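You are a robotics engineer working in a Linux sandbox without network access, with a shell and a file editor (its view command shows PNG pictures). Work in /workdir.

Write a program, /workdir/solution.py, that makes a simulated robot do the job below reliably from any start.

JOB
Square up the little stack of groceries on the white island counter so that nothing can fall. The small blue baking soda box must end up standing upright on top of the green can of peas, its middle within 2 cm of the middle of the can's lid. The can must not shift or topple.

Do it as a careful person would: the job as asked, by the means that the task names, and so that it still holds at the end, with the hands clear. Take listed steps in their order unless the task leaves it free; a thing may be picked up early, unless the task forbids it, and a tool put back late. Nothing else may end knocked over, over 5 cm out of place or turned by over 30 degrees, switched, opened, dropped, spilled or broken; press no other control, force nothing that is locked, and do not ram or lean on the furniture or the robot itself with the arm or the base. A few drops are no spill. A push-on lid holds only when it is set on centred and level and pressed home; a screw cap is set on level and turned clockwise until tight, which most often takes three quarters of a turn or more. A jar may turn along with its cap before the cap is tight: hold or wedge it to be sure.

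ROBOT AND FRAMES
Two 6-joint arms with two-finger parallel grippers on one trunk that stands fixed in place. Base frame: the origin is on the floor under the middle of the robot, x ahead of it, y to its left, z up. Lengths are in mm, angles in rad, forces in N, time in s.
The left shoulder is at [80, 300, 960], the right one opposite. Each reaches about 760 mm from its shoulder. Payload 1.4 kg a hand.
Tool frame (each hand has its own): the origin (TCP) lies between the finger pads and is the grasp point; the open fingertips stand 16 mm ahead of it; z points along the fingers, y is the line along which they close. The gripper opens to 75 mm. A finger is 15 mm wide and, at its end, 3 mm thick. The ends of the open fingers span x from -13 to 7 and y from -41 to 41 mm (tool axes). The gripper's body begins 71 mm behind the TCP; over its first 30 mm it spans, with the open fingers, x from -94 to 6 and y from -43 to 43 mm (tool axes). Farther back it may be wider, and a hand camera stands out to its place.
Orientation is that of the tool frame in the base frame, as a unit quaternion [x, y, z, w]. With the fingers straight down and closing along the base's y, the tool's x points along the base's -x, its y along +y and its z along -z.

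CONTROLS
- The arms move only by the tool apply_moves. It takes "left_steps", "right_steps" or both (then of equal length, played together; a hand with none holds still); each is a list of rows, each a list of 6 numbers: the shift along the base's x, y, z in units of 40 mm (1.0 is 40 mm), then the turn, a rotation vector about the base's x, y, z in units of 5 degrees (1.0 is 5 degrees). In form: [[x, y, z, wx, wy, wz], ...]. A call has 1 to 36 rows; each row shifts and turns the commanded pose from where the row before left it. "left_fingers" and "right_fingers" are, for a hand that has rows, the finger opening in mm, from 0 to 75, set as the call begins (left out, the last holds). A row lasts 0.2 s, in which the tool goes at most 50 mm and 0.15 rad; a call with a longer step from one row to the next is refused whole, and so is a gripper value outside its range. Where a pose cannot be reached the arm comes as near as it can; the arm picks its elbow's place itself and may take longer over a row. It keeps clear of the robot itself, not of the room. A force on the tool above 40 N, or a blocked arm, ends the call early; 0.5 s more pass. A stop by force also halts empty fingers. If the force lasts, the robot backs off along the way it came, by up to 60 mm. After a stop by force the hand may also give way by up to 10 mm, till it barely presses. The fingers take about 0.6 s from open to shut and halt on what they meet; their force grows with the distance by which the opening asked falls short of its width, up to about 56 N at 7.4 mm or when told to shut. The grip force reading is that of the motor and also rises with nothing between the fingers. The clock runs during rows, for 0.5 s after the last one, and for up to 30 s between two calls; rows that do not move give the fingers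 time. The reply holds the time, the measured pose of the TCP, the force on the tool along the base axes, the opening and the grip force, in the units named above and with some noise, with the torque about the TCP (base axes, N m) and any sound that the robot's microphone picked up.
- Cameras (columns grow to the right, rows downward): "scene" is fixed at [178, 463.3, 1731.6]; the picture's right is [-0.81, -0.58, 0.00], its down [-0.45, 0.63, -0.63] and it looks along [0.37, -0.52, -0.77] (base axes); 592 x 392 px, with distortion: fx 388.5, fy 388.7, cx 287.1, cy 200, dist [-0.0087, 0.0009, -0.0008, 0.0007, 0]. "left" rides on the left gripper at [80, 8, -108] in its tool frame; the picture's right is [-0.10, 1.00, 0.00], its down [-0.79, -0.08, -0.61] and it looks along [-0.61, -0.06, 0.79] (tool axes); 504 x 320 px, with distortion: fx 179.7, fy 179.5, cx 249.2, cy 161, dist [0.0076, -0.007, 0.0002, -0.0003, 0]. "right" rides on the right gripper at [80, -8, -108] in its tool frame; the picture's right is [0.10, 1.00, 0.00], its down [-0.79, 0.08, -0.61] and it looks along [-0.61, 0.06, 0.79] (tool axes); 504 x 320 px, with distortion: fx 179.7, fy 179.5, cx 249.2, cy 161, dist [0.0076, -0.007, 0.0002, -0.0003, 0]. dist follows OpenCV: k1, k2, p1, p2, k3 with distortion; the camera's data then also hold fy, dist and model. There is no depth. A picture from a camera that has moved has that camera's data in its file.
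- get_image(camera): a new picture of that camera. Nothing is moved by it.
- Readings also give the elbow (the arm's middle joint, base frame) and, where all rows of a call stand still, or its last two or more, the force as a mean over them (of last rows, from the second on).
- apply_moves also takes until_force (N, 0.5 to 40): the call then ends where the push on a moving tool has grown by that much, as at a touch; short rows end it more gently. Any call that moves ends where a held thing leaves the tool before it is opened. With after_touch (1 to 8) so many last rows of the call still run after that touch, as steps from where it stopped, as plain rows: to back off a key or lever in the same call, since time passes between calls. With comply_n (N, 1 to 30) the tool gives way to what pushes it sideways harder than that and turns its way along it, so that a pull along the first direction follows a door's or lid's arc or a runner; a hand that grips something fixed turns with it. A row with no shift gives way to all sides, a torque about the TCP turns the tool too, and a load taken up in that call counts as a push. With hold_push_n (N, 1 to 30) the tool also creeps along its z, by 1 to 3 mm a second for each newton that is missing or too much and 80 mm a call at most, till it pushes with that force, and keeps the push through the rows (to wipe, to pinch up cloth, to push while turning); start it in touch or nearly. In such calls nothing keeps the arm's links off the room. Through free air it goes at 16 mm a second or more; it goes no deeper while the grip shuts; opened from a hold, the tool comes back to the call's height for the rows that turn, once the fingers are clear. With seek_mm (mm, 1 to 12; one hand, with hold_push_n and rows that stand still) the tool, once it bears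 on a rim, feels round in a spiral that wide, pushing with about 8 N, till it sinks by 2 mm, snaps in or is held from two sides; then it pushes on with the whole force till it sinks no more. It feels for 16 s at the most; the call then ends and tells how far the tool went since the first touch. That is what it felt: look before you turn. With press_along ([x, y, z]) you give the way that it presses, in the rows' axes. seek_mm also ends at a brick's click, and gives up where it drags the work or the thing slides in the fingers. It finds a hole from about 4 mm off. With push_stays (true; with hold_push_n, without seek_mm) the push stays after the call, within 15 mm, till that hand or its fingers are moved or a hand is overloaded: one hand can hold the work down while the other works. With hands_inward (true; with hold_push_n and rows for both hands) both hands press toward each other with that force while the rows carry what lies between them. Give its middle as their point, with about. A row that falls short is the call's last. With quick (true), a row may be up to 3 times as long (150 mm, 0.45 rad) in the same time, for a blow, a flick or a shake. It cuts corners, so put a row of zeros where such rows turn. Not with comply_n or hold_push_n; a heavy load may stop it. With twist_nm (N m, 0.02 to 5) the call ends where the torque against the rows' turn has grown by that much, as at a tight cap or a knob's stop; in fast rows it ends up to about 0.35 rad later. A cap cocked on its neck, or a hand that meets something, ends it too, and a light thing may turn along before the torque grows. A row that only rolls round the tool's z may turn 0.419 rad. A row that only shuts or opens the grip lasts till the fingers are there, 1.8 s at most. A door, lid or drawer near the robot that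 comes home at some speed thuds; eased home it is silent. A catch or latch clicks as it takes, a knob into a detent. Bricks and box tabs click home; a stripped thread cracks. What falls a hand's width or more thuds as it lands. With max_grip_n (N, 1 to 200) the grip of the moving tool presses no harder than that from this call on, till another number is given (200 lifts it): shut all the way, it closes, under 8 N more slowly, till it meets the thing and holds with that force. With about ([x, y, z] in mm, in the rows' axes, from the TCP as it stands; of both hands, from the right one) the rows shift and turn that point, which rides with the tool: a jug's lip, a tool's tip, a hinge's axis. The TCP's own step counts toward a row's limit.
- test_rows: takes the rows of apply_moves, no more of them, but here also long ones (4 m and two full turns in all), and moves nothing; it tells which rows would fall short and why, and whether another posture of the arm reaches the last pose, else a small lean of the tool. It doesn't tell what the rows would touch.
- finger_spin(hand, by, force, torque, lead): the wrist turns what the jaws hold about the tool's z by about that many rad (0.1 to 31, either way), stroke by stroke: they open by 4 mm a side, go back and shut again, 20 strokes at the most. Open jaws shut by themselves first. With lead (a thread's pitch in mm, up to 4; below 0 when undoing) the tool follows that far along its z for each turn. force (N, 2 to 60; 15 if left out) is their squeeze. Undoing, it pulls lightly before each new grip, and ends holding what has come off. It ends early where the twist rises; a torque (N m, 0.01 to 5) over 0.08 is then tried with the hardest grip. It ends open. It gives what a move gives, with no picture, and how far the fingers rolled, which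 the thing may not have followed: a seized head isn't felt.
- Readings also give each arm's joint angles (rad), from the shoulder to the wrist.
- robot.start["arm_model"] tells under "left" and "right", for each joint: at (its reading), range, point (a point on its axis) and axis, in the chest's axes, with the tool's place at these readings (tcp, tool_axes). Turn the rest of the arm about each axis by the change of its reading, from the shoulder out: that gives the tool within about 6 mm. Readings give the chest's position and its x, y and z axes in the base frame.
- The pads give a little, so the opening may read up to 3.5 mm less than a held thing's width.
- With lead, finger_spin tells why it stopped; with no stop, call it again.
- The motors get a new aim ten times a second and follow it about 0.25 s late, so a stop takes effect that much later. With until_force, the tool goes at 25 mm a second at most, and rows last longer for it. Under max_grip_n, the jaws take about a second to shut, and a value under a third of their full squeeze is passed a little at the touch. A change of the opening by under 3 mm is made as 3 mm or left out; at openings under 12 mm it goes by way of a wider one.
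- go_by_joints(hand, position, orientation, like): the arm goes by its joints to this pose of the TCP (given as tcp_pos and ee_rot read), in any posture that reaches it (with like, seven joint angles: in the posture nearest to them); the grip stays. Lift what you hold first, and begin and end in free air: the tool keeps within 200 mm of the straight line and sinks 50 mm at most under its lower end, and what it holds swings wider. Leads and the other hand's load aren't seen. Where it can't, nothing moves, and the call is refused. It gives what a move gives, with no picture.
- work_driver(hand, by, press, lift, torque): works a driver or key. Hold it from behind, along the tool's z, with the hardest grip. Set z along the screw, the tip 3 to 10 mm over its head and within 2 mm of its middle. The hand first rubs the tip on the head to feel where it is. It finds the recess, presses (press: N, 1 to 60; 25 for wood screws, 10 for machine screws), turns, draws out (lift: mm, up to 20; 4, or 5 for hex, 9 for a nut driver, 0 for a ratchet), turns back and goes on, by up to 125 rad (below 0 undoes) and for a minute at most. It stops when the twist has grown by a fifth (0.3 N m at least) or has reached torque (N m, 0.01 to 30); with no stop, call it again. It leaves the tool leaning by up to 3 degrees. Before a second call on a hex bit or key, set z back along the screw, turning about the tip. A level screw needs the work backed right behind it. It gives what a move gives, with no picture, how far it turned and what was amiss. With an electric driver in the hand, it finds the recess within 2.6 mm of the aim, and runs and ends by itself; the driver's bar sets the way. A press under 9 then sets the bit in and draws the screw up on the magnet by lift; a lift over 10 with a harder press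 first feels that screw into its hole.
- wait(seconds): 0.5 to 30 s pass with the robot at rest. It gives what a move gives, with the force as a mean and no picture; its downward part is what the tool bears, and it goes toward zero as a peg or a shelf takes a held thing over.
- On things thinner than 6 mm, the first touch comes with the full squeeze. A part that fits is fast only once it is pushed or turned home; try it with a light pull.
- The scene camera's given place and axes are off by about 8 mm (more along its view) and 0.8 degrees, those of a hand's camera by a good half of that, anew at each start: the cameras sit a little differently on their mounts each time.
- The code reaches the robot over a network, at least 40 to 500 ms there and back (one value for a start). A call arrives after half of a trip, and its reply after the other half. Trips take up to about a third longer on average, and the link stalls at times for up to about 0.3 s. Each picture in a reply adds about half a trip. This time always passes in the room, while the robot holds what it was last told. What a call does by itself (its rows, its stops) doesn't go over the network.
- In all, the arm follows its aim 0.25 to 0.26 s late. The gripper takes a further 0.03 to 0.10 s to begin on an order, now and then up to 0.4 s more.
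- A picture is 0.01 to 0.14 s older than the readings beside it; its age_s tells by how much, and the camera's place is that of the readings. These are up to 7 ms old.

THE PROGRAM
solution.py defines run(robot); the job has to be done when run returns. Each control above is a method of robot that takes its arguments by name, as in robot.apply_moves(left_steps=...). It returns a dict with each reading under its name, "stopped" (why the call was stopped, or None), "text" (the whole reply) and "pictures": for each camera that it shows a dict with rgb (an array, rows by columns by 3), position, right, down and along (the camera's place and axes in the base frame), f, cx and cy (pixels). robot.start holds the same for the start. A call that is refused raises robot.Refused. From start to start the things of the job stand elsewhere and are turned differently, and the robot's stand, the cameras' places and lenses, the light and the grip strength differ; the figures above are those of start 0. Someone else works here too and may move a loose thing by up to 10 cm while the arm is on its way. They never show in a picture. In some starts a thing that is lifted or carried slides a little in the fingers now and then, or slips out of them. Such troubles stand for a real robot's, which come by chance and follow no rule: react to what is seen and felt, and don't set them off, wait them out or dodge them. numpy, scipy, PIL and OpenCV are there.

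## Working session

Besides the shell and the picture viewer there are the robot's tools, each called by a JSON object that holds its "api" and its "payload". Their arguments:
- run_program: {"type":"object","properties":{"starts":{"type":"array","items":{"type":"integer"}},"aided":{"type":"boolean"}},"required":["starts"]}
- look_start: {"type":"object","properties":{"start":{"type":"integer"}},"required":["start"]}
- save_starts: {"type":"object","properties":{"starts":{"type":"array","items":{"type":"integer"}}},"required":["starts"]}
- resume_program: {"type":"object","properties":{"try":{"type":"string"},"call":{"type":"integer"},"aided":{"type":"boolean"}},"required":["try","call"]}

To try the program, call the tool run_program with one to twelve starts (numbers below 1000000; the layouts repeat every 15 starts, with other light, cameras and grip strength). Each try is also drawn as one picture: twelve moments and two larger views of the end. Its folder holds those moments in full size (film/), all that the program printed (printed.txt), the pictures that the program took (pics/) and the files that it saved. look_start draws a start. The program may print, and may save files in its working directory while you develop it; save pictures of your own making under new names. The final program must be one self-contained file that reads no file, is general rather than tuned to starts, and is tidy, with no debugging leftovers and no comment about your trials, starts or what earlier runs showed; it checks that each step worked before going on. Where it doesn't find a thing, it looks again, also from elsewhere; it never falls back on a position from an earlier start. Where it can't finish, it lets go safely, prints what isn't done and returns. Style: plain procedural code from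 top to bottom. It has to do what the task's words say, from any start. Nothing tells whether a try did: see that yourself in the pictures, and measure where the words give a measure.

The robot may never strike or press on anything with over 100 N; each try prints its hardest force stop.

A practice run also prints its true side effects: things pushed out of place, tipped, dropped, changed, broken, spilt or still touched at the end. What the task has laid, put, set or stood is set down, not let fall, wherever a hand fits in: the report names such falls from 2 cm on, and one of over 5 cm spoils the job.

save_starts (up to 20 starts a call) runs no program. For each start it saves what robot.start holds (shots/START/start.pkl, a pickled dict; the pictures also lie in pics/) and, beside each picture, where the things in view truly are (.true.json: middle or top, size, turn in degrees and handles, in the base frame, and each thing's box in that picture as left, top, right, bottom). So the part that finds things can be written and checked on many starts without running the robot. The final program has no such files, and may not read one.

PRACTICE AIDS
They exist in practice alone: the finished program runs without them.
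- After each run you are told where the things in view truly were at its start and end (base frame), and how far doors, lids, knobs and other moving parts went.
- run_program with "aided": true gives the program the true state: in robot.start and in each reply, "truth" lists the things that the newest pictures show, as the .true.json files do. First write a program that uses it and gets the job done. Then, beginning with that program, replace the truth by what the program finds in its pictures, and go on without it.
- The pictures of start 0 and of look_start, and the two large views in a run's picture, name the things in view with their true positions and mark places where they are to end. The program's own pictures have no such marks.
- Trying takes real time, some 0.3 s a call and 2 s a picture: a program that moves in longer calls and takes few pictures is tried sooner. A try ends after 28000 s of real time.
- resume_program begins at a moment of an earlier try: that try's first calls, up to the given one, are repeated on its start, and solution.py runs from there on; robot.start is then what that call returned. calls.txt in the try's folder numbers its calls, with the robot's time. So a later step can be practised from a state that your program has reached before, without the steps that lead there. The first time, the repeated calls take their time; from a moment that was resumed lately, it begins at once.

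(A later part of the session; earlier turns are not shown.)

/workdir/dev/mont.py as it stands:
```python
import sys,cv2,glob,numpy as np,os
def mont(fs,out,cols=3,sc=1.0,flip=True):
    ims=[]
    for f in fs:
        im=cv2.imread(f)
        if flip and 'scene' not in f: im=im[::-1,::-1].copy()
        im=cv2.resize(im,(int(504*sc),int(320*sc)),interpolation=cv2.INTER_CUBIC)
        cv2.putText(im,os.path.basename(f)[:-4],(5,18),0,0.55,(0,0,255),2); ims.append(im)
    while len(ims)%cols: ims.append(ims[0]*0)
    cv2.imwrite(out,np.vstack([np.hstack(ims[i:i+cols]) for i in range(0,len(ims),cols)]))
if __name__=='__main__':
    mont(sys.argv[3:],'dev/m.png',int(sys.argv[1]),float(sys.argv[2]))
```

{"api": "run_program", "payload": {"starts": [1,2,3,4,5,6,7,8,9,10,11,13], "aided": true}}

```text
start 1: the program ran to its end; ended at 9 s after 9 calls; force stops 0; side effects: none; picture: runs/003_start1/film.png
truly, at the start (base frame, mm): food box middle [662.0, -120.0, 1078.0], turned 111.0 degrees; food can middle [644.0, -132.0, 965.0], turned 21.0 degrees; odds drawer middle [708.0, -446.0, 765.0], slid to 0.0 (shut 0.0, open 316.0); cookie mold drawer middle [708.0, 531.0, 765.0], slid to 0.0 (shut 0.0, open 316.0); napkin drawer middle [707.0, 40.0, 765.0], slid to 0.0 (shut 0.0, open 316.0)
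truly, at the end (base frame, mm): food box middle [662.0, -120.0, 1078.0], turned 111.0 degrees; food can middle [644.0, -132.0, 965.0], turned 21.0 degrees; batter jug middle [883.0, 50.0, 973.0], turned -150.0 degrees; waffle iron switch middle [855.0, -180.0, 937.0], turned to -0.0 degrees (shut 0.0, open 44.0); napkin drawer middle [707.0, 40.0, 765.0], slid to 0.0 (shut 0.0, open 316.0); odds drawer middle [708.0, -446.0, 765.0], slid to 0.0 (shut 0.0, open 316.0); waffle iron lid middle [987.0, -150.0, 1002.0], turned to -0.0 degrees (shut 0.0, open 102.0); waffle iron middle [987.0, -150.0, 947.0], turned -90.0 degrees; kernel cup middle [870.0, -350.0, 948.0], turned -90.0 degrees; nutcracker lever middle [994.0, 220.0, 1114.0], turned to -0.0 degrees (shut 0.0, open 55.0)
truly, parts that move: odds drawer slides from 0 (shut) to 316 (open) mm: 0 at the start, 0 to 0 on the way, 0 at the end; cookie mold drawer slides from 0 (shut) to 316 (open) mm: 0 at the start, 0 to 0 on the way, 0 at the end; napkin drawer slides from 0 (shut) to 316 (open) mm: 0 at the start, 0 to 0 on the way, 0 at the end; waffle iron switch turns from 0 (shut) to 44 (open) degrees: -0 at the start, -0 to -0 on the way, -0 at the end; nutcracker lever turns from 0 (shut) to 55 (open) degrees: -0 at the start, -0 to -0 on the way, -0 at the end; waffle iron lid turns from 0 (shut) to 102 (open) degrees: -0 at the start, -0 to -0 on the way, -0 at the end
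t 1.6 cmd [ 398.   299.4 1006.4] err [-1.2 -0.3  0.6] [0. 0. 0.] None [([662.0, -120.0, 1078.0], 111.0, 0), ([644.0, -132.0, 965.0], 21.0, 0)]
t 5.0 cmd [ 576.4   74.4 1088. ] err [-3.6  2.2  3.5] [0.3 0.  0.8] None [([662.0, -120.0, 1078.0], 111.0, 0), ([644.0, -132.0, 965.0], 21.0, 0)]
t 6.7 cmd [ 601.3   19.8 1068. ] err [  3.1   2.2 -10.1] [0.7 0.8 0.7] None [([662.0, -120.0, 1078.0], 111.0, 0), ([644.0, -132.0, 965.0], 21.0, 0)]
t 8.3 cmd [ 619.9  -21.1 1058. ] err [-0.1  1.3 10. ] [ 0.2 -0.8  0.3] None [([662.0, -120.0, 1078.0], 111.0, 0), ([644.0, -132.0, 965.0], 21.0, 0)]

start 2: the program ran to its end; ended at 9 s after 9 calls; force stops 0; side effects: none; picture: runs/003_start2/film.png
truly, at the start (base frame, mm): food box middle [646.0, 3.0, 1078.0], turned 114.0 degrees; food can middle [629.0, -10.0, 965.0], turned 24.0 degrees; odds drawer middle [708.0, -396.0, 765.0], slid to 0.0 (shut 0.0, open 316.0); napkin drawer middle [707.0, 90.0, 765.0], slid to 0.0 (shut 0.0, open 316.0); cookie mold drawer middle [708.0, 581.0, 765.0], slid to 0.0 (shut 0.0, open 316.0)
truly, at the end (base frame, mm): food box middle [646.0, 3.0, 1078.0], turned 114.0 degrees; food can middle [629.0, -10.0, 965.0], turned 24.0 degrees; batter jug middle [883.0, 100.0, 973.0], turned -150.0 degrees; napkin drawer middle [707.0, 90.0, 765.0], slid to 0.0 (shut 0.0, open 316.0); odds drawer middle [708.0, -396.0, 765.0], slid to 0.0 (shut 0.0, open 316.0); waffle iron switch middle [855.0, -130.0, 937.0], turned to -0.0 degrees (shut 0.0, open 44.0); nutcracker lever middle [994.0, 270.0, 1114.0], turned to -0.0 degrees (shut 0.0, open 55.0); waffle iron lid middle [987.0, -100.0, 1002.0], turned to -0.0 degrees (shut 0.0, open 102.0); nutcracker middle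 [982.0, 270.0, 960.0], turned -90.0 degrees; waffle iron middle [987.0, -100.0, 947.0], turned -90.0 degrees
truly, parts that move: odds drawer slides from 0 (shut) to 316 (open) mm: 0 at the start, 0 to 0 on the way, 0 at the end; napkin drawer slides from 0 (shut) to 316 (open) mm: 0 at the start, 0 to 0 on the way, 0 at the end; cookie mold drawer slides from 0 (shut) to 316 (open) mm: 0 at the start, 0 to 0 on the way, 0 at the end; nutcracker lever turns from 0 (shut) to 55 (open) degrees: -0 at the start, -0 to -0 on the way, -0 at the end; waffle iron switch turns from 0 (shut) to 44 (open) degrees: -0 at the start, -0 to -0 on the way, -0 at the end; waffle iron lid turns from 0 (shut) to 102 (open) degrees: -0 at the start, -0 to -0 on the way, -0 at the end
t 1.6 cmd [ 398.2  301.6 1006.2] err [-1.   0.4 -0.3] [-0.  -0.2 -0. ] None [([646.0, 3.0, 1078.0], 114.0, 0), ([629.0, -10.0, 965.0], 24.0, 0)]
t 5.0 cmd [ 559.6  197.1 1088. ] err [-0.7  0.1  2.1] [ 0.4 -0.1  0.2] None [([646.0, 3.0, 1078.0], 114.0, 0), ([629.0, -10.0, 965.0], 24.0, 0)]
t 6.8 cmd [ 584.   142.3 1068. ] err [ 3.7  1.7 -7.6] [0.3 0.6 0.6] None [([646.0, 3.0, 1078.0], 114.0, 0), ([629.0, -10.0, 965.0], 24.0, 0)]
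t 8.5 cmd [ 602.3  101.2 1058. ] err [0.6 2.4 9.6] [-0.  -1.1  0.5] None [([646.0, 3.0, 1078.0], 114.0, 0), ([629.0, -10.0, 965.0], 24.0, 0)]

start 3: the program ran to its end; ended at 11 s after 9 calls; force stops 0; side effects: none; picture: runs/003_start3/film.png
truly, at the start (base frame, mm): food box middle [677.0, 32.0, 1078.0], turned 30.0 degrees; food can middle [662.0, 48.0, 965.0], turned -60.0 degrees; odds drawer middle [708.0, -396.0, 765.0], slid to 0.0 (shut 0.0, open 316.0); napkin drawer middle [707.0, 90.0, 765.0], slid to 0.0 (shut 0.0, open 316.0); cookie mold drawer middle [708.0, 581.0, 765.0], slid to 0.0 (shut 0.0, open 316.0)
truly, at the end (base frame, mm): food box middle [677.0, 32.0, 1078.0], turned 30.0 degrees; food can middle [662.0, 48.0, 965.0], turned -60.0 degrees; waffle iron switch middle [855.0, -130.0, 937.0], turned to -0.0 degrees (shut 0.0, open 44.0); napkin drawer middle [707.0, 90.0, 765.0], slid to 0.0 (shut 0.0, open 316.0); batter jug middle [883.0, 100.0, 973.0], turned -150.0 degrees; kernel cup middle [870.0, -300.0, 948.0], turned -90.0 degrees; waffle iron lid middle [987.0, -100.0, 1002.0], turned to -0.0 degrees (shut 0.0, open 102.0); waffle iron middle [987.0, -100.0, 947.0], turned -90.0 degrees; cookie mold drawer middle [708.0, 581.0, 765.0], slid to 0.0 (shut 0.0, open 316.0)
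truly, parts that move: odds drawer slides from 0 (shut) to 316 (open) mm: 0 at the start, 0 to 0 on the way, 0 at the end; napkin drawer slides from 0 (shut) to 316 (open) mm: 0 at the start, 0 to 0 on the way, 0 at the end; cookie mold drawer slides from 0 (shut) to 316 (open) mm: 0 at the start, 0 to 0 on the way, 0 at the end; waffle iron switch turns from 0 (shut) to 44 (open) degrees: -0 at the start, -0 to -0 on the way, -0 at the end; waffle iron lid turns from 0 (shut) to 102 (open) degrees: -0 at the start, -0 to -0 on the way, -0 at the end
t 1.7 cmd [ 398.  -300.5 1004.5] err [-0.2  0.2  0.3] [0.1 0.  0. ] None [([677.0, 32.0, 1078.0], 30.0, 0), ([662.0, 48.0, 965.0], -60.0, 0)]
t 4.7 cmd [ 493.   -74.2 1088. ] err [ 2.  -1.3 -1.8] [ 0.1  0.8 -0.6] None [([677.0, 32.0, 1078.0], 30.0, 0), ([662.0, 48.0, 965.0], -60.0, 0)]
t 7.3 cmd [ 544.9  -44.2 1068. ] err [ 0.5 -2.5  5.3] [ 0.2 -0.5 -0.3] None [([677.0, 32.0, 1078.0], 30.0, 0), ([662.0, 48.0, 965.0], -60.0, 0)]
t 9.4 cmd [ 583.9  -21.7 1058. ] err [-0.8 -1.7  4.9] [-0.1 -0.5 -0.1] None [([677.0, 32.0, 1078.0], 30.0, 0), ([662.0, 48.0, 965.0], -60.0, 0)]

start 4: the program ran to its end; ended at 8 s after 9 calls; force stops 0; side effects: none; picture: runs/003_start4/film.png
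truly, at the start (base frame, mm): food box middle [657.0, 17.0, 1078.0], turned -28.0 degrees; food can middle [663.0, 38.0, 965.0], turned -119.0 degrees; cookie mold drawer middle [708.0, 481.0, 765.0], slid to 0.0 (shut 0.0, open 316.0); odds drawer middle [708.0, -496.0, 765.0], slid to 0.0 (shut 0.0, open 316.0); napkin drawer middle [707.0, -10.0, 765.0], slid to 0.0 (shut 0.0, open 316.0)
truly, at the end (base frame, mm): food box middle [657.0, 17.0, 1078.0], turned -28.0 degrees; food can middle [663.0, 38.0, 965.0], turned -119.0 degrees; napkin drawer middle [707.0, -10.0, 765.0], slid to 0.0 (shut 0.0, open 316.0); batter jug middle [883.0, 0.0, 973.0], turned -150.0 degrees; odds drawer middle [708.0, -496.0, 765.0], slid to 0.0 (shut 0.0, open 316.0); small tumbler middle [850.0, 370.0, 955.0], turned -90.0 degrees; waffle iron switch middle [855.0, -230.0, 937.0], turned to -0.0 degrees (shut 0.0, open 44.0); nutcracker lever middle [994.0, 170.0, 1114.0], turned to -0.0 degrees (shut 0.0, open 55.0)
truly, parts that move: cookie mold drawer slides from 0 (shut) to 316 (open) mm: 0 at the start, 0 to 0 on the way, 0 at the end; odds drawer slides from 0 (shut) to 316 (open) mm: 0 at the start, 0 to 0 on the way, 0 at the end; napkin drawer slides from 0 (shut) to 316 (open) mm: 0 at the start, 0 to 0 on the way, 0 at the end; waffle iron switch turns from 0 (shut) to 44 (open) degrees: -0 at the start, -0 to -0 on the way, -0 at the end; nutcracker lever turns from 0 (shut) to 55 (open) degrees: -0 at the start, -0 to -0 on the way, -0 at the end
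t 1.6 cmd [ 397.1  297.4 1005.5] err [-1.3 -0.2  0.2] [-0.  -0.1 -0.1] None [([657.0, 17.0, 1078.0], -28.0, 0), ([663.0, 38.0, 965.0], -119.0, 0)]
t 4.3 cmd [ 469.4  116.8 1088. ] err [ 2.2  2.7 -2.5] [0.2 0.9 0.3] None [([657.0, 17.0, 1078.0], -28.0, 0), ([663.0, 38.0, 965.0], -119.0, 0)]
t 5.9 cmd [ 522.4   88.6 1068. ] err [0.5 4.2 5.4] [ 0.3 -0.4  0.1] None [([657.0, 17.0, 1078.0], -28.0, 0), ([663.0, 38.0, 965.0], -119.0, 0)]
t 7.4 cmd [ 562.1   67.5 1058. ] err [0.2 3.8 7. ] [-0.  -0.4  0.3] None [([657.0, 17.0, 1078.0], -28.0, 0), ([663.0, 38.0, 965.0], -119.0, 0)]

start 5: the program ran to its end; ended at 8 s after 9 calls; force stops 0; side effects: none; picture: runs/003_start5/film.png
truly, at the start (base frame, mm): food box middle [642.0, -59.0, 1078.0], turned 12.0 degrees; food can middle [633.0, -39.0, 965.0], turned -79.0 degrees; odds drawer middle [708.0, -396.0, 765.0], slid to 0.0 (shut 0.0, open 316.0); napkin drawer middle [707.0, 90.0, 765.0], slid to 0.0 (shut 0.0, open 316.0); cookie mold drawer middle [708.0, 581.0, 765.0], slid to 0.0 (shut 0.0, open 316.0)
truly, at the end (base frame, mm): food box middle [642.0, -59.0, 1078.0], turned 12.0 degrees; food can middle [633.0, -39.0, 965.0], turned -79.0 degrees; waffle iron switch middle [855.0, -130.0, 937.0], turned to -0.0 degrees (shut 0.0, open 44.0); napkin drawer middle [707.0, 90.0, 765.0], slid to 0.0 (shut 0.0, open 316.0); batter jug middle [883.0, 100.0, 973.0], turned -150.0 degrees; kernel cup middle [870.0, -300.0, 948.0], turned -90.0 degrees; cookie mold drawer middle [708.0, 581.0, 765.0], slid to 0.0 (shut 0.0, open 316.0); waffle iron lid middle [987.0, -100.0, 1002.0], turned to -0.0 degrees (shut 0.0, open 102.0)
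truly, parts that move: odds drawer slides from 0 (shut) to 316 (open) mm: 0 at the start, 0 to 0 on the way, 0 at the end; napkin drawer slides from 0 (shut) to 316 (open) mm: 0 at the start, 0 to 0 on the way, 0 at the end; cookie mold drawer slides from 0 (shut) to 316 (open) mm: 0 at the start, 0 to 0 on the way, 0 at the end; waffle iron switch turns from 0 (shut) to 44 (open) degrees: -0 at the start, -0 to -0 on the way, -0 at the end; waffle iron lid turns from 0 (shut) to 102 (open) degrees: -0 at the start, -0 to -0 on the way, -0 at the end
t 1.6 cmd [ 398.  -298.1 1004.3] err [-1.6  0.4  0.3] [ 0.  -0.1 -0. ] None [([642.0, -59.0, 1078.0], 12.0, 0), ([633.0, -39.0, 965.0], -79.0, 0)]
t 4.3 cmd [ 434.1 -103.2 1088. ] err [ 0.4  0.5 -2.8] [-0.1  0.8  0. ] None [([642.0, -59.0, 1078.0], 12.0, 0), ([633.0, -39.0, 965.0], -79.0, 0)]
t 6.2 cmd [ 492.8  -90.7 1068. ] err [-1.6  1.7  5.1] [ 0.4 -0.   0.1] None [([642.0, -59.0, 1078.0], 12.0, 0), ([633.0, -39.0, 965.0], -79.0, 0)]
t 7.9 cmd [ 536.8  -81.4 1058. ] err [-0.9  0.8  6.1] [ 0.6 -0.2 -0.1] None [([642.0, -59.0, 1078.0], 12.0, 0), ([633.0, -39.0, 965.0], -79.0, 0)]

start 6: the program ran to its end; ended at 10 s after 9 calls; force stops 0; side effects: none; picture: runs/003_start6/film.png
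truly, at the start (base frame, mm): food box middle [713.0, 29.0, 1078.0], turned 44.0 degrees; food can middle [695.0, 41.0, 965.0], turned -46.0 degrees; odds drawer middle [708.0, -396.0, 765.0], slid to 0.0 (shut 0.0, open 316.0); napkin drawer middle [707.0, 90.0, 765.0], slid to 0.0 (shut 0.0, open 316.0); cookie mold drawer middle [708.0, 581.0, 765.0], slid to 0.0 (shut 0.0, open 316.0)
truly, at the end (base frame, mm): food box middle [713.0, 29.0, 1078.0], turned 44.0 degrees; food can middle [695.0, 41.0, 965.0], turned -46.0 degrees; batter jug middle [883.0, 100.0, 973.0], turned -150.0 degrees; napkin drawer middle [707.0, 90.0, 765.0], slid to 0.0 (shut 0.0, open 316.0); waffle iron lid middle [987.0, -100.0, 1002.0], turned to -0.0 degrees (shut 0.0, open 102.0); kernel cup middle [870.0, -300.0, 948.0], turned -90.0 degrees; waffle iron middle [987.0, -100.0, 947.0], turned -90.0 degrees; cookie mold drawer middle [708.0, 581.0, 765.0], slid to 0.0 (shut 0.0, open 316.0)
truly, parts that move: odds drawer slides from 0 (shut) to 316 (open) mm: 0 at the start, 0 to 0 on the way, 0 at the end; napkin drawer slides from 0 (shut) to 316 (open) mm: 0 at the start, 0 to 0 on the way, 0 at the end; cookie mold drawer slides from 0 (shut) to 316 (open) mm: 0 at the start, 0 to 0 on the way, 0 at the end; waffle iron lid turns from 0 (shut) to 102 (open) degrees: -0 at the start, -0 to -0 on the way, -0 at the end; waffle iron switch turns from 0 (shut) to 44 (open) degrees: -0 at the start, -0 to -0 on the way, -0 at the end
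t 1.6 cmd [ 397.5 -303.  1004.4] err [ 0.   0.6 -0.4] [-0.  -0.1  0.1] None [([713.0, 29.0, 1078.0], 44.0, 0), ([695.0, 41.0, 965.0], -46.0, 0)]
t 4.8 cmd [ 560.1 -118.6 1088. ] err [-0.7 -3.3  9. ] [ 0.  -0.5 -0.6] None [([713.0, 29.0, 1078.0], 44.0, 0), ([695.0, 41.0, 965.0], -46.0, 0)]
t 7.0 cmd [ 603.3  -76.9 1068. ] err [ 0.9 -2.9  8.6] [-0.2 -0.8 -0.7] None [([713.0, 29.0, 1078.0], 44.0, 0), ([695.0, 41.0, 965.0], -46.0, 0)]
t 8.8 cmd [ 635.7  -45.7 1058. ] err [ 1.3 -2.   8.8] [-0.1 -0.8 -0.2] None [([713.0, 29.0, 1078.0], 44.0, 0), ([695.0, 41.0, 965.0], -46.0, 0)]

start 7: the program ran to its end; ended at 8 s after 9 calls; force stops 0; side effects: none; picture: runs/003_start7/film.png
truly, at the start (base frame, mm): food box middle [700.0, 82.0, 1078.0], turned 31.0 degrees; food can middle [685.0, 98.0, 965.0], turned -59.0 degrees; odds drawer middle [708.0, -446.0, 765.0], slid to 0.0 (shut 0.0, open 316.0); cookie mold drawer middle [708.0, 531.0, 765.0], slid to 0.0 (shut 0.0, open 316.0); napkin drawer middle [707.0, 40.0, 765.0], slid to 0.0 (shut 0.0, open 316.0)
truly, at the end (base frame, mm): food box middle [700.0, 82.0, 1078.0], turned 31.0 degrees; food can middle [685.0, 98.0, 965.0], turned -59.0 degrees; batter jug middle [883.0, 50.0, 973.0], turned -150.0 degrees; napkin drawer middle [707.0, 40.0, 765.0], slid to 0.0 (shut 0.0, open 316.0); waffle iron switch middle [855.0, -180.0, 937.0], turned to -0.0 degrees (shut 0.0, open 44.0); cookie mold drawer middle [708.0, 531.0, 765.0], slid to 0.0 (shut 0.0, open 316.0); waffle iron lid middle [987.0, -150.0, 1002.0], turned to -0.0 degrees (shut 0.0, open 102.0); waffle iron middle [987.0, -150.0, 947.0], turned -90.0 degrees; nutcracker lever middle [994.0, 220.0, 1114.0],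 turned to -0.0 degrees (shut 0.0, open 55.0); nutcracker middle [982.0, 220.0, 960.0], turned -90.0 degrees
truly, parts that move: odds drawer slides from 0 (shut) to 316 (open) mm: 0 at the start, 0 to 0 on the way, 0 at the end; cookie mold drawer slides from 0 (shut) to 316 (open) mm: 0 at the start, 0 to 0 on the way, 0 at the end; napkin drawer slides from 0 (shut) to 316 (open) mm: 0 at the start, 0 to 0 on the way, 0 at the end; waffle iron switch turns from 0 (shut) to 44 (open) degrees: -0 at the start, -0 to -0 on the way, -0 at the end; waffle iron lid turns from 0 (shut) to 102 (open) degrees: -0 at the start, -0 to -0 on the way, -0 at the end; nutcracker lever turns from 0 (shut) to 55 (open) degrees: -0 at the start, -0 to -0 on the way, -0 at the end
t 1.6 cmd [ 399.  -297.3 1004.2] err [ 4.6  0.5 -2.1] [ 0.  -1.3 -0. ] None [([700.0, 82.0, 1078.0], 31.0, 0), ([685.0, 98.0, 965.0], -59.0, 0)]
t 4.5 cmd [ 517.9  -27.4 1088. ] err [ 1.1 -2.1  8. ] [ 0.7 -0.6 -0.3] None [([700.0, 82.0, 1078.0], 31.0, 0), ([685.0, 98.0, 965.0], -59.0, 0)]
t 6.1 cmd [ 569.3    3.5 1068. ] err [ 0.7 -0.7  6. ] [ 0.2 -0.5 -0.2] None [([700.0, 82.0, 1078.0], 31.0, 0), ([685.0, 98.0, 965.0], -59.0, 0)]
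t 7.5 cmd [ 607.9   26.6 1058. ] err [-1.  -1.3  4.3] [-0.4 -0.2 -0.1] None [([700.0, 82.0, 1078.0], 31.0, 0), ([685.0, 98.0, 965.0], -59.0, 0)]

start 8: the program ran to its end; ended at 9 s after 9 calls; force stops 0; side effects: none; picture: runs/003_start8/film.png
truly, at the start (base frame, mm): food box middle [710.0, -45.0, 1078.0], turned -43.0 degrees; food can middle [721.0, -26.0, 965.0], turned -133.0 degrees; cookie mold drawer middle [758.0, 481.0, 765.0], slid to 0.0 (shut 0.0, open 316.0); odds drawer middle [758.0, -496.0, 765.0], slid to 0.0 (shut 0.0, open 316.0)
truly, at the end (base frame, mm): food box middle [710.0, -45.0, 1078.0], turned -43.0 degrees; food can middle [721.0, -26.0, 965.0], turned -133.0 degrees; napkin drawer middle [757.0, -10.0, 765.0], slid to 0.0 (shut 0.0, open 316.0); batter jug middle [933.0, 0.0, 973.0], turned -150.0 degrees; waffle iron switch middle [905.0, -230.0, 937.0], turned to -0.0 degrees (shut 0.0, open 44.0); odds drawer middle [758.0, -496.0, 765.0], slid to 0.0 (shut 0.0, open 316.0); nutcracker lever middle [1044.0, 170.0, 1114.0], turned to -0.0 degrees (shut 0.0, open 55.0)
truly, parts that move: cookie mold drawer slides from 0 (shut) to 316 (open) mm: 0 at the start, 0 to 0 on the way, 0 at the end; odds drawer slides from 0 (shut) to 316 (open) mm: 0 at the start, 0 to 0 on the way, 0 at the end; napkin drawer slides from 0 (shut) to 316 (open) mm: 0 at the start, 0 to 0 on the way, 0 at the end; waffle iron switch turns from 0 (shut) to 44 (open) degrees: -0 at the start, -0 to -0 on the way, -0 at the end; nutcracker lever turns from 0 (shut) to 55 (open) degrees: -0 at the start, -0 to -0 on the way, -0 at the end
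t 1.6 cmd [ 397.2  300.1 1005.3] err [-2.   0.1 -1.8] [0.  0.3 0.1] None [([710.0, -45.0, 1078.0], -43.0, 0), ([721.0, -26.0, 965.0], -133.0, 0)]
t 4.7 cmd [ 554.6   99.9 1088. ] err [-0.6  2.   8.7] [-0.2 -0.5  0.5] None [([710.0, -45.0, 1078.0], -43.0, 0), ([721.0, -26.0, 965.0], -133.0, 0)]
t 6.7 cmd [ 598.5   59.  1068. ] err [0.  4.4 7.5] [ 0.3 -0.8  0.4] None [([710.0, -45.0, 1078.0], -43.0, 0), ([721.0, -26.0, 965.0], -133.0, 0)]
t 8.5 cmd [ 631.4   28.3 1058. ] err [-0.9  3.3  8.4] [-0.  -0.8  0.3] None [([710.0, -45.0, 1078.0], -43.0, 0), ([721.0, -26.0, 965.0], -133.0, 0)]

start 9: the program ran to its end; ended at 12 s after 9 calls; force stops 0; side effects: none; picture: runs/003_start9/film.png
truly, at the start (base frame, mm): food box middle [690.0, -56.0, 1078.0], turned 147.0 degrees; food can middle [683.0, -77.0, 965.0], turned 57.0 degrees; odds drawer middle [708.0, -446.0, 765.0], slid to 0.0 (shut 0.0, open 316.0); cookie mold drawer middle [708.0, 531.0, 765.0], slid to 0.0 (shut 0.0, open 316.0); napkin drawer middle [707.0, 40.0, 765.0], slid to 0.0 (shut 0.0, open 316.0)
truly, at the end (base frame, mm): food box middle [690.0, -56.0, 1078.0], turned 147.0 degrees; food can middle [683.0, -77.0, 965.0], turned 57.0 degrees; batter jug middle [883.0, 50.0, 973.0], turned -150.0 degrees; napkin drawer middle [707.0, 40.0, 765.0], slid to 0.0 (shut 0.0, open 316.0); waffle iron switch middle [855.0, -180.0, 937.0], turned to -0.0 degrees (shut 0.0, open 44.0); odds drawer middle [708.0, -446.0, 765.0], slid to 0.0 (shut 0.0, open 316.0); waffle iron lid middle [987.0, -150.0, 1002.0], turned to -0.0 degrees (shut 0.0, open 102.0); waffle iron middle [987.0, -150.0, 947.0], turned -90.0 degrees; nutcracker lever middle [994.0, 220.0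, 1114.0], turned to -0.0 degrees (shut 0.0, open 55.0)
truly, parts that move: odds drawer slides from 0 (shut) to 316 (open) mm: 0 at the start, 0 to 0 on the way, 0 at the end; cookie mold drawer slides from 0 (shut) to 316 (open) mm: 0 at the start, 0 to 0 on the way, 0 at the end; napkin drawer slides from 0 (shut) to 316 (open) mm: 0 at the start, 0 to 0 on the way, 0 at the end; waffle iron switch turns from 0 (shut) to 44 (open) degrees: -0 at the start, -0 to -0 on the way, -0 at the end; waffle iron lid turns from 0 (shut) to 102 (open) degrees: -0 at the start, -0 to -0 on the way, -0 at the end; nutcracker lever turns from 0 (shut) to 55 (open) degrees: -0 at the start, -0 to -0 on the way, -0 at the end
t 1.8 cmd [ 398.8  300.6 1005.9] err [ 3.1 -0.8  0.5] [-0.  -1.6  0. ] None [([690.0, -56.0, 1078.0], 147.0, 0), ([683.0, -77.0, 965.0], 57.0, 0)]
t 5.0 cmd [ 511.8   59.7 1088. ] err [ 0.4  2.6 -1.5] [-0.2  0.5  0.5] None [([690.0, -56.0, 1078.0], 147.0, 0), ([683.0, -77.0, 965.0], 57.0, 0)]
t 8.0 cmd [ 562.1   27.1 1068. ] err [1.7 2.1 7.5] [ 0.  -0.8  0.1] None [([690.0, -56.0, 1078.0], 147.0, 0), ([683.0, -77.0, 965.0], 57.0, 0)]
t 10.4 cmd [ 599.8    2.5 1058. ] err [1.1 1.8 7.3] [ 0.  -0.5 -0. ] None [([690.0, -56.0, 1078.0], 147.0, 0), ([683.0, -77.0, 965.0], 57.0, 0)]

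start 10: the program ran to its end; ended at 9 s after 9 calls; force stops 0; side effects: none; picture: runs/003_start10/film.png
truly, at the start (base frame, mm): food box middle [680.0, -47.0, 1078.0], turned -72.0 degrees; food can middle [699.0, -36.0, 965.0], turned -162.0 degrees; cookie mold drawer middle [708.0, 481.0, 765.0], slid to 0.0 (shut 0.0, open 316.0); odds drawer middle [708.0, -496.0, 765.0], slid to 0.0 (shut 0.0, open 316.0); napkin drawer middle [707.0, -10.0, 765.0], slid to 0.0 (shut 0.0, open 316.0)
truly, at the end (base frame, mm): food box middle [680.0, -47.0, 1078.0], turned -72.0 degrees; food can middle [699.0, -36.0, 965.0], turned -162.0 degrees; napkin drawer middle [707.0, -10.0, 765.0], slid to 0.0 (shut 0.0, open 316.0); batter jug middle [883.0, 0.0, 973.0], turned -150.0 degrees; small tumbler middle [850.0, 370.0, 955.0], turned -90.0 degrees; odds drawer middle [708.0, -496.0, 765.0], slid to 0.0 (shut 0.0, open 316.0); nutcracker lever middle [994.0, 170.0, 1114.0], turned to -0.0 degrees (shut 0.0, open 55.0); nutcracker middle [982.0, 170.0, 960.0], turned -90.0 degrees; waffle iron switch middle [855.0, -230.0, 937.0], turned to -0.0 degrees (shut 0.0, open 44.0); orange half middle [950.0, 315.0, 928.0], turned -90.0 degrees
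truly, parts that move: cookie mold drawer slides from 0 (shut) to 316 (open) mm: 0 at the start, 0 to 0 on the way, 0 at the end; odds drawer slides from 0 (shut) to 316 (open) mm: 0 at the start, 0 to 0 on the way, 0 at the end; napkin drawer slides from 0 (shut) to 316 (open) mm: 0 at the start, 0 to 0 on the way, 0 at the end; nutcracker lever turns from 0 (shut) to 55 (open) degrees: -0 at the start, -0 to -0 on the way, -0 at the end; waffle iron switch turns from 0 (shut) to 44 (open) degrees: -0 at the start, -0 to -0 on the way, -0 at the end
t 1.6 cmd [ 398.7  301.  1004.7] err [-0.4 -0.7  1.1] [ 0.1 -0.2  0. ] None [([680.0, -47.0, 1078.0], -72.0, 0), ([699.0, -36.0, 965.0], -162.0, 0)]
t 4.5 cmd [ 607.9  152.9 1088. ] err [-36.6  29.6 -10.1] [ 6.5  8.2 12.1] None [([680.0, -47.0, 1078.0], -72.0, 0), ([699.0, -36.0, 965.0], -162.0, 0)]
t 6.6 cmd [ 628.7   96.6 1068. ] err [-35.7  29.5 -29.9] [ 6.3 13.6  9.6] None [([680.0, -47.0, 1078.0], -72.0, 0), ([699.0, -36.0, 965.0], -162.0, 0)]
t 8.4 cmd [ 644.3   54.4 1058. ] err [-35.4  29.3 -18.9] [ 5.2 14.2  7.4] None [([680.0, -47.0, 1078.0], -72.0, 0), ([699.0, -36.0, 965.0], -162.0, 0)]

start 11: the program ran to its end; ended at 9 s after 9 calls; force stops 0; side effects: none; picture: runs/003_start11/film.png
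truly, at the start (base frame, mm): food box middle [734.0, 1.0, 1078.0], turned 103.0 degrees; food can middle [714.0, -9.0, 965.0], turned 13.0 degrees; odds drawer middle [758.0, -396.0, 765.0], slid to 0.0 (shut 0.0, open 316.0); napkin drawer middle [757.0, 90.0, 765.0], slid to 0.0 (shut 0.0, open 316.0)
truly, at the end (base frame, mm): food box middle [734.0, 1.0, 1078.0], turned 103.0 degrees; food can middle [714.0, -9.0, 965.0], turned 13.0 degrees; batter jug middle [933.0, 100.0, 973.0], turned -150.0 degrees; napkin drawer middle [757.0, 90.0, 765.0], slid to 0.0 (shut 0.0, open 316.0); odds drawer middle [758.0, -396.0, 765.0], slid to 0.0 (shut 0.0, open 316.0); nutcracker lever middle [1044.0, 270.0, 1114.0], turned to -0.0 degrees (shut 0.0, open 55.0); waffle iron lid middle [1037.0, -100.0, 1002.0], turned to -0.0 degrees (shut 0.0, open 102.0); waffle iron middle [1037.0, -100.0, 947.0], turned -90.0 degrees; nutcracker middle [1032.0, 270.0, 960.0], turned -90.0 degrees
truly, parts that move: odds drawer slides from 0 (shut) to 316 (open) mm: 0 at the start, 0 to 0 on the way, 0 at the end; napkin drawer slides from 0 (shut) to 316 (open) mm: 0 at the start, 0 to 0 on the way, 0 at the end; nutcracker lever turns from 0 (shut) to 55 (open) degrees: -0 at the start, -0 to -0 on the way, -0 at the end; waffle iron switch turns from 0 (shut) to 44 (open) degrees: -0 at the start, -0 to -0 on the way, -0 at the end; waffle iron lid turns from 0 (shut) to 102 (open) degrees: -0 at the start, -0 to -0 on the way, -0 at the end
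t 1.6 cmd [ 396.5  300.2 1005.4] err [-2.5 -0.1 -5.2] [0.1 0.6 0. ] None [([734.0, 1.0, 1078.0], 103.0, 0), ([714.0, -9.0, 965.0], 13.0, 0)]
t 4.9 cmd [ 614.   171.7 1088. ] err [-3.5  2.6  3.1] [-0.1  0.4  0.5] None [([734.0, 1.0, 1078.0], 103.0, 0), ([714.0, -9.0, 965.0], 13.0, 0)]
t 7.0 cmd [ 653.   126.1 1068. ] err [0.2 5.4 6.8] [ 0.4 -0.8  0.8] None [([734.0, 1.0, 1078.0], 103.0, 0), ([714.0, -9.0, 965.0], 13.0, 0)]
t 8.7 cmd [ 682.2   91.8 1058. ] err [-1.5  3.1  9.1] [ 0.2 -0.8  0.4] None [([734.0, 1.0, 1078.0], 103.0, 0), ([714.0, -9.0, 965.0], 13.0, 0)]

start 13: the program ran to its end; ended at 8 s after 9 calls; force stops 0; side effects: none; picture: runs/003_start13/film.png
truly, at the start (base frame, mm): food box middle [651.0, -60.0, 1078.0], turned -82.0 degrees; food can middle [671.0, -52.0, 965.0], turned -172.0 degrees; odds drawer middle [708.0, -396.0, 765.0], slid to 0.0 (shut 0.0, open 316.0); napkin drawer middle [707.0, 90.0, 765.0], slid to 0.0 (shut 0.0, open 316.0); cookie mold drawer middle [708.0, 581.0, 765.0], slid to 0.0 (shut 0.0, open 316.0)
truly, at the end (base frame, mm): food box middle [651.0, -60.0, 1078.0], turned -82.0 degrees; food can middle [671.0, -52.0, 965.0], turned -172.0 degrees; napkin drawer middle [707.0, 90.0, 765.0], slid to 0.0 (shut 0.0, open 316.0); batter jug middle [883.0, 100.0, 973.0], turned -150.0 degrees; odds drawer middle [708.0, -396.0, 765.0], slid to 0.0 (shut 0.0, open 316.0); waffle iron switch middle [855.0, -130.0, 937.0], turned to -0.0 degrees (shut 0.0, open 44.0)
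truly, parts that move: odds drawer slides from 0 (shut) to 316 (open) mm: 0 at the start, 0 to 0 on the way, 0 at the end; napkin drawer slides from 0 (shut) to 316 (open) mm: 0 at the start, 0 to 0 on the way, 0 at the end; cookie mold drawer slides from 0 (shut) to 316 (open) mm: 0 at the start, 0 to 0 on the way, 0 at the end; waffle iron switch turns from 0 (shut) to 44 (open) degrees: -0 at the start, -0 to -0 on the way, -0 at the end
t 1.6 cmd [ 397.6  301.5 1005.6] err [0.  0.2 1.3] [ 0.  -0.2  0. ] None [([651.0, -60.0, 1078.0], -82.0, 0), ([671.0, -52.0, 965.0], -172.0, 0)]
t 4.3 cmd [ 608.  148. 1088.] err [-48.9  47.3 -24.9] [11.4 12.  22.1] None [([651.0, -60.0, 1078.0], -82.0, 0), ([671.0, -52.0, 965.0], -172.0, 0)]
t 6.1 cmd [ 621.1   89.4 1068. ] err [-62.   49.  -27.8] [11.3 20.  17.7] None [([651.0, -60.0, 1078.0], -82.0, 0), ([671.0, -52.0, 965.0], -172.0, 0)]
t 7.7 cmd [ 630.9   45.5 1058. ] err [-61.5  48.7 -33.1] [10.5 24.5 13. ] None [([651.0, -60.0, 1078.0], -82.0, 0), ([671.0, -52.0, 965.0], -172.0, 0)]
```

```bash
cd /workdir; ls runs/003_start1 runs/003_start1/pics; python dev/mont.py 4 0.9 $(for s in 1 2 3 4 5 6 7 8 9 11; do ls runs/003_start$s/pics/*{left,right}.png | grep -v 000_ | sort | sed -n '1p;3p'; done)
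```

```text
runs/003_start1:
calls.txt
film
film.png
log.pkl
pics
printed.txt
solution.py

runs/003_start1/pics:
000_left.json
000_left.png
000_right.json
000_right.png
000_scene.json
000_scene.png
003_left.json
003_left.png
005_scene.json
005_scene.png
007_left.json
007_left.png
009_left.json
009_left.png
010_scene.json
010_scene.png
```

View /workdir/dev/m.png

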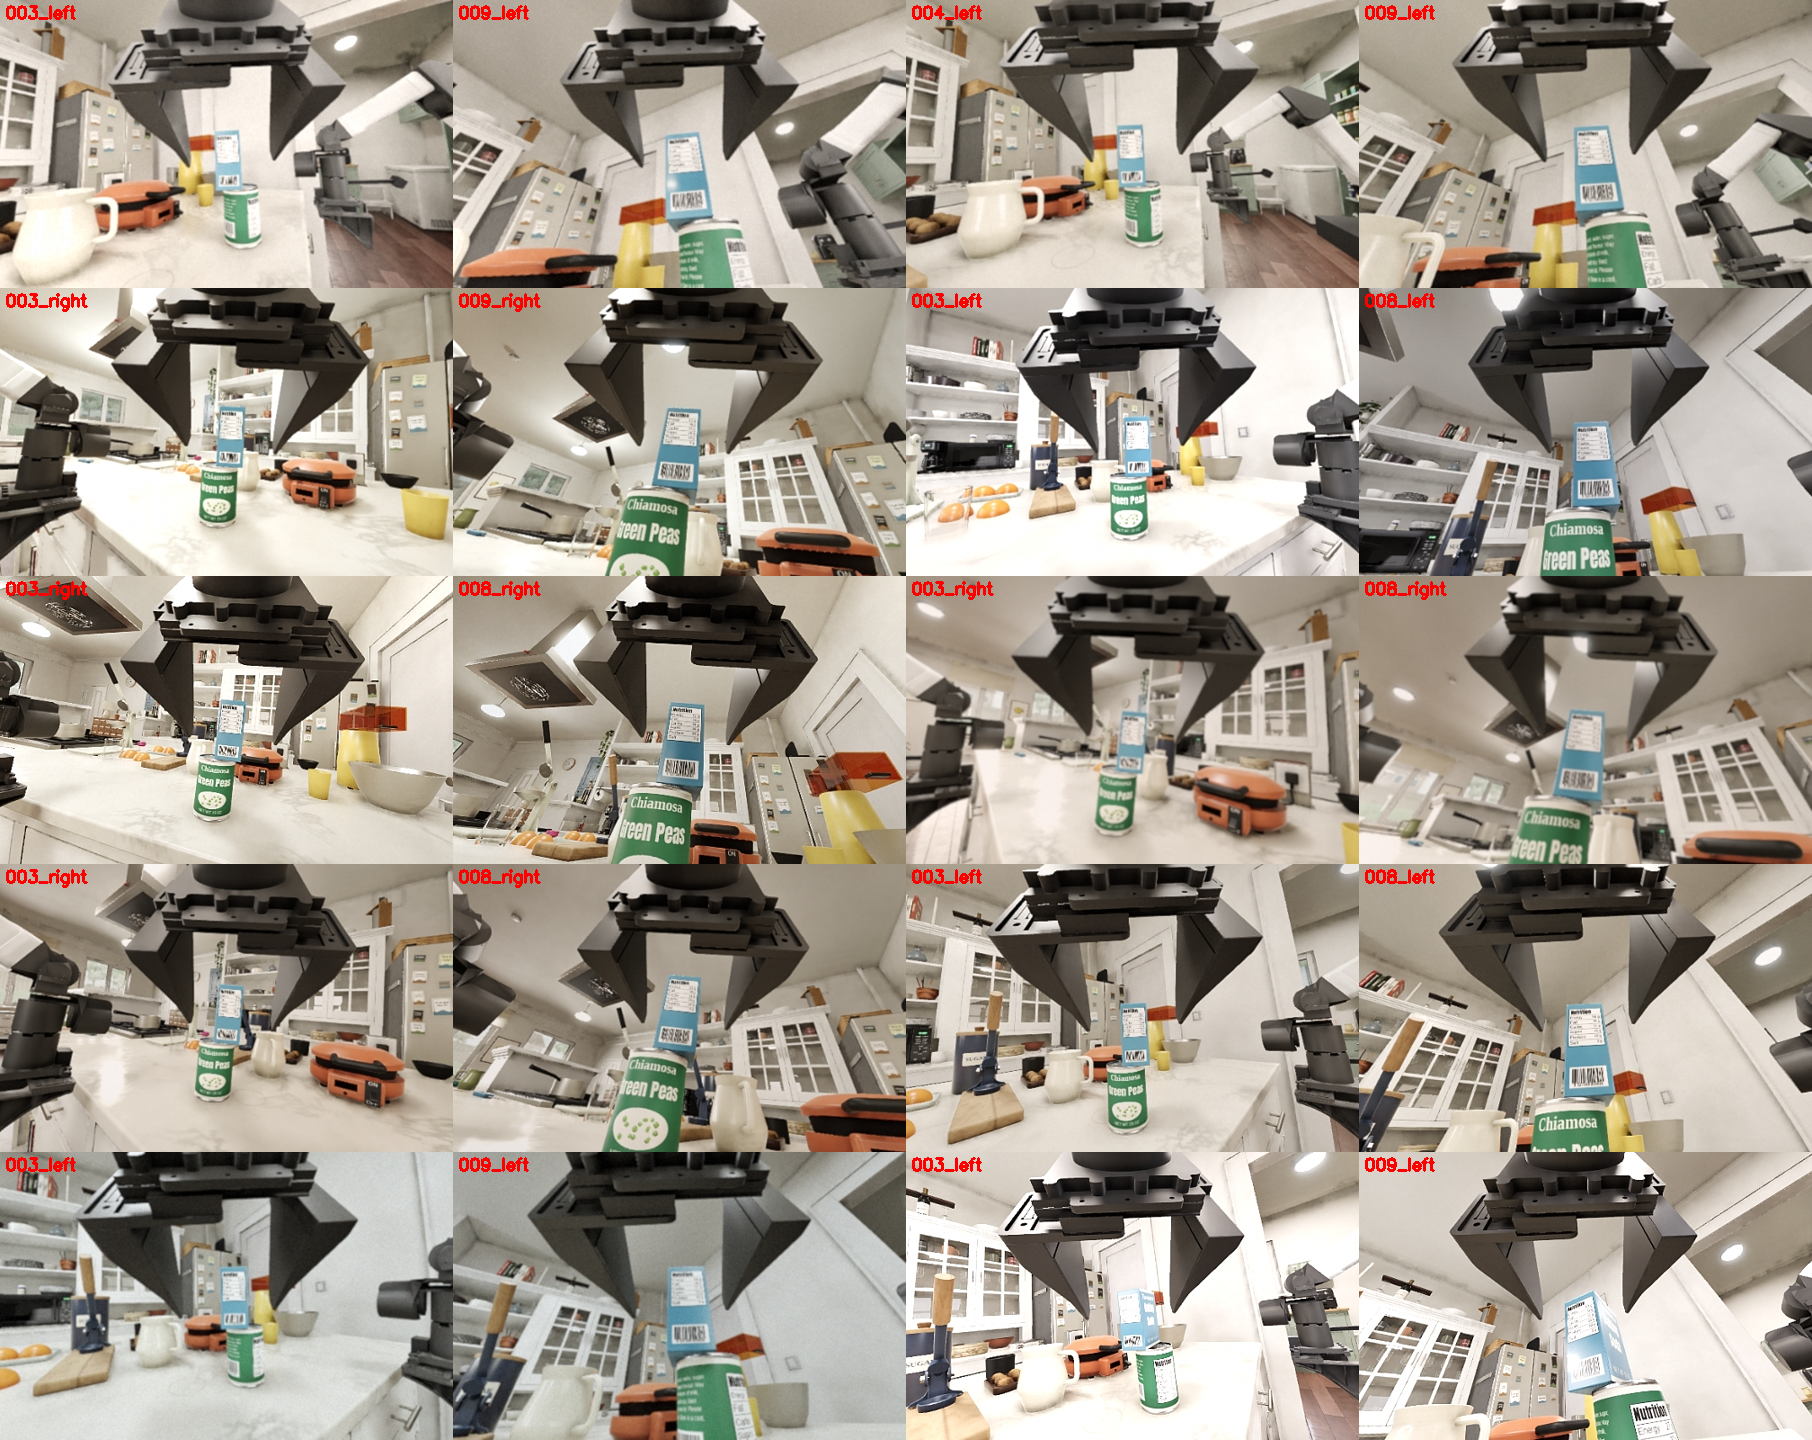

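```bash
cd /workdir; cat > dev/masks.py <<'E'
import pickle,glob,sys,numpy as np,cv2
def balanced(rgb):
    im=rgb.astype(np.float32); hi=im.max(2); lo=im.min(2)
    grey=(lo>np.percentile(lo,40))&(hi<250)&(hi-lo<0.3*hi)
    med=np.median(im[grey],0)
    return im*(med[1]/med), med
def masks(im):
    s=cv2.GaussianBlur(im,(0,0),0.8)
    r,g,b=s[...,0],s[...,1],s[...,2]
    blue=(b-r>0.12*b+6)&(g-r>0.4*(b-r))&(g-r<0.95*(b-r))&(b>80)
    green=(g-r>0.25*g+4)&(g-b>0.15*g+2)&(b>r-0.1*g)&(g>35)
    return blue,green
if __name__=='__main__':
    P=[]
    if sys.argv[1]=='h':
        for s in (1,2,4,5,6,8,9,11):
            L=pickle.load(open(f'runs/003_start{s}/log.pkl','rb')); P+=[L[0]['pic'],L[3]['pic']]
    else: P=[pickle.load(open(f'shots/{s}/start.pkl','rb'))['pictures']['scene'] for s in (0,2,3,5,6,7,8,11,13,15,17,19)]
    out=[]
    for p in P:
        im,med=balanced(p['rgb']); b,g=masks(im); print(med,p['model'],p['dist'],p['f'])
        v=np.clip(im*0.6,0,255).astype(np.uint8)[...,::-1].copy(); v[b]=(255,0,255); v[g]=(0,255,0)
        out.append(cv2.resize(v,(450,290),interpolation=cv2.INTER_AREA))
    cv2.imwrite('dev/m.png',np.vstack([np.hstack(out[i:i+4]) for i in range(0,len(out),4)]))
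E
python dev/masks.py s; cp dev/m.png dev/a.png; python dev/masks.py h
```

```text
[219. 217. 208.] radial [-0.0087  0.0009 -0.0008  0.0007  0.    ] 388.5
[198. 207. 211.] radial [-0.0087  0.0009 -0.0008  0.0007  0.    ] 425.9
[224. 212. 194.] radial [-0.0087  0.0009 -0.0008  0.0007  0.    ] 388.5
[208. 209. 202.] radial [-0.0087  0.0009 -0.0008  0.0007  0.    ] 535.3
[220. 214. 205.] radial [-0.0087  0.0009 -0.0008  0.0007  0.    ] 535.3
[194. 185. 169.] radial [-0.0087  0.0009 -0.0008  0.0007  0.    ] 535.3
[228. 210. 194.] radial [-0.0087  0.0009 -0.0008  0.0007  0.    ] 402.0
[209. 203. 196.] radial [-0.0087  0.0009 -0.0008  0.0007  0.    ] 373.6
[200. 193. 184.] radial [-0.0087  0.0009 -0.0008  0.0007  0.    ] 381.6
[221. 214. 200.] radial [-0.0087  0.0009 -0.0008  0.0007  0.    ] 372.1
[202. 199. 187.] radial [-0.0087  0.0009 -0.0008  0.0007  0.    ] 535.3
[186. 183. 176.] radial [-0.0087  0.0009 -0.0008  0.0007  0.    ] 372.0
[214. 204. 192.] radial [ 0.0076 -0.007   0.0002 -0.0003  0.    ] 179.7
[192. 185. 173.] radial [ 0.0076 -0.007   0.0002 -0.0003  0.    ] 179.7
[210. 202. 190.] radial [ 0.0076 -0.007   0.0002 -0.0003  0.    ] 179.7
[188. 181. 168.] radial [ 0.0076 -0.007   0.0002 -0.0003  0.    ] 179.7
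[224. 217. 210.] radial [ 0.0076 -0.007   0.0002 -0.0003  0.    ] 179.7
[188. 182. 178.] radial [ 0.0076 -0.007   0.0002 -0.0003  0.    ] 179.7
[221. 214. 201.] radial [ 0.0076 -0.007   0.0002 -0.0003  0.    ] 179.7
[191. 182. 166.] radial [ 0.0076 -0.007   0.0002 -0.0003  0.    ] 179.7
[201. 190. 177.] radial [ 0.0076 -0.007   0.0002 -0.0003  0.    ] 179.7
[170. 160. 145.] radial [ 0.0076 -0.007   0.0002 -0.0003  0.    ] 179.7
[211. 203. 192.] radial [ 0.0076 -0.007   0.0002 -0.0003  0.    ] 179.7
[207. 198. 186.] radial [ 0.0076 -0.007   0.0002 -0.0003  0.    ] 179.7
[207. 210. 206.] radial [ 0.0076 -0.007   0.0002 -0.0003  0.    ] 179.7
[186. 188. 184.] radial [ 0.0076 -0.007   0.0002 -0.0003  0.    ] 179.7
[222. 214. 204.] radial [ 0.0076 -0.007   0.0002 -0.0003  0.    ] 179.7
[217. 210. 201.] radial [ 0.0076 -0.007   0.0002 -0.0003  0.    ] 179.7
```

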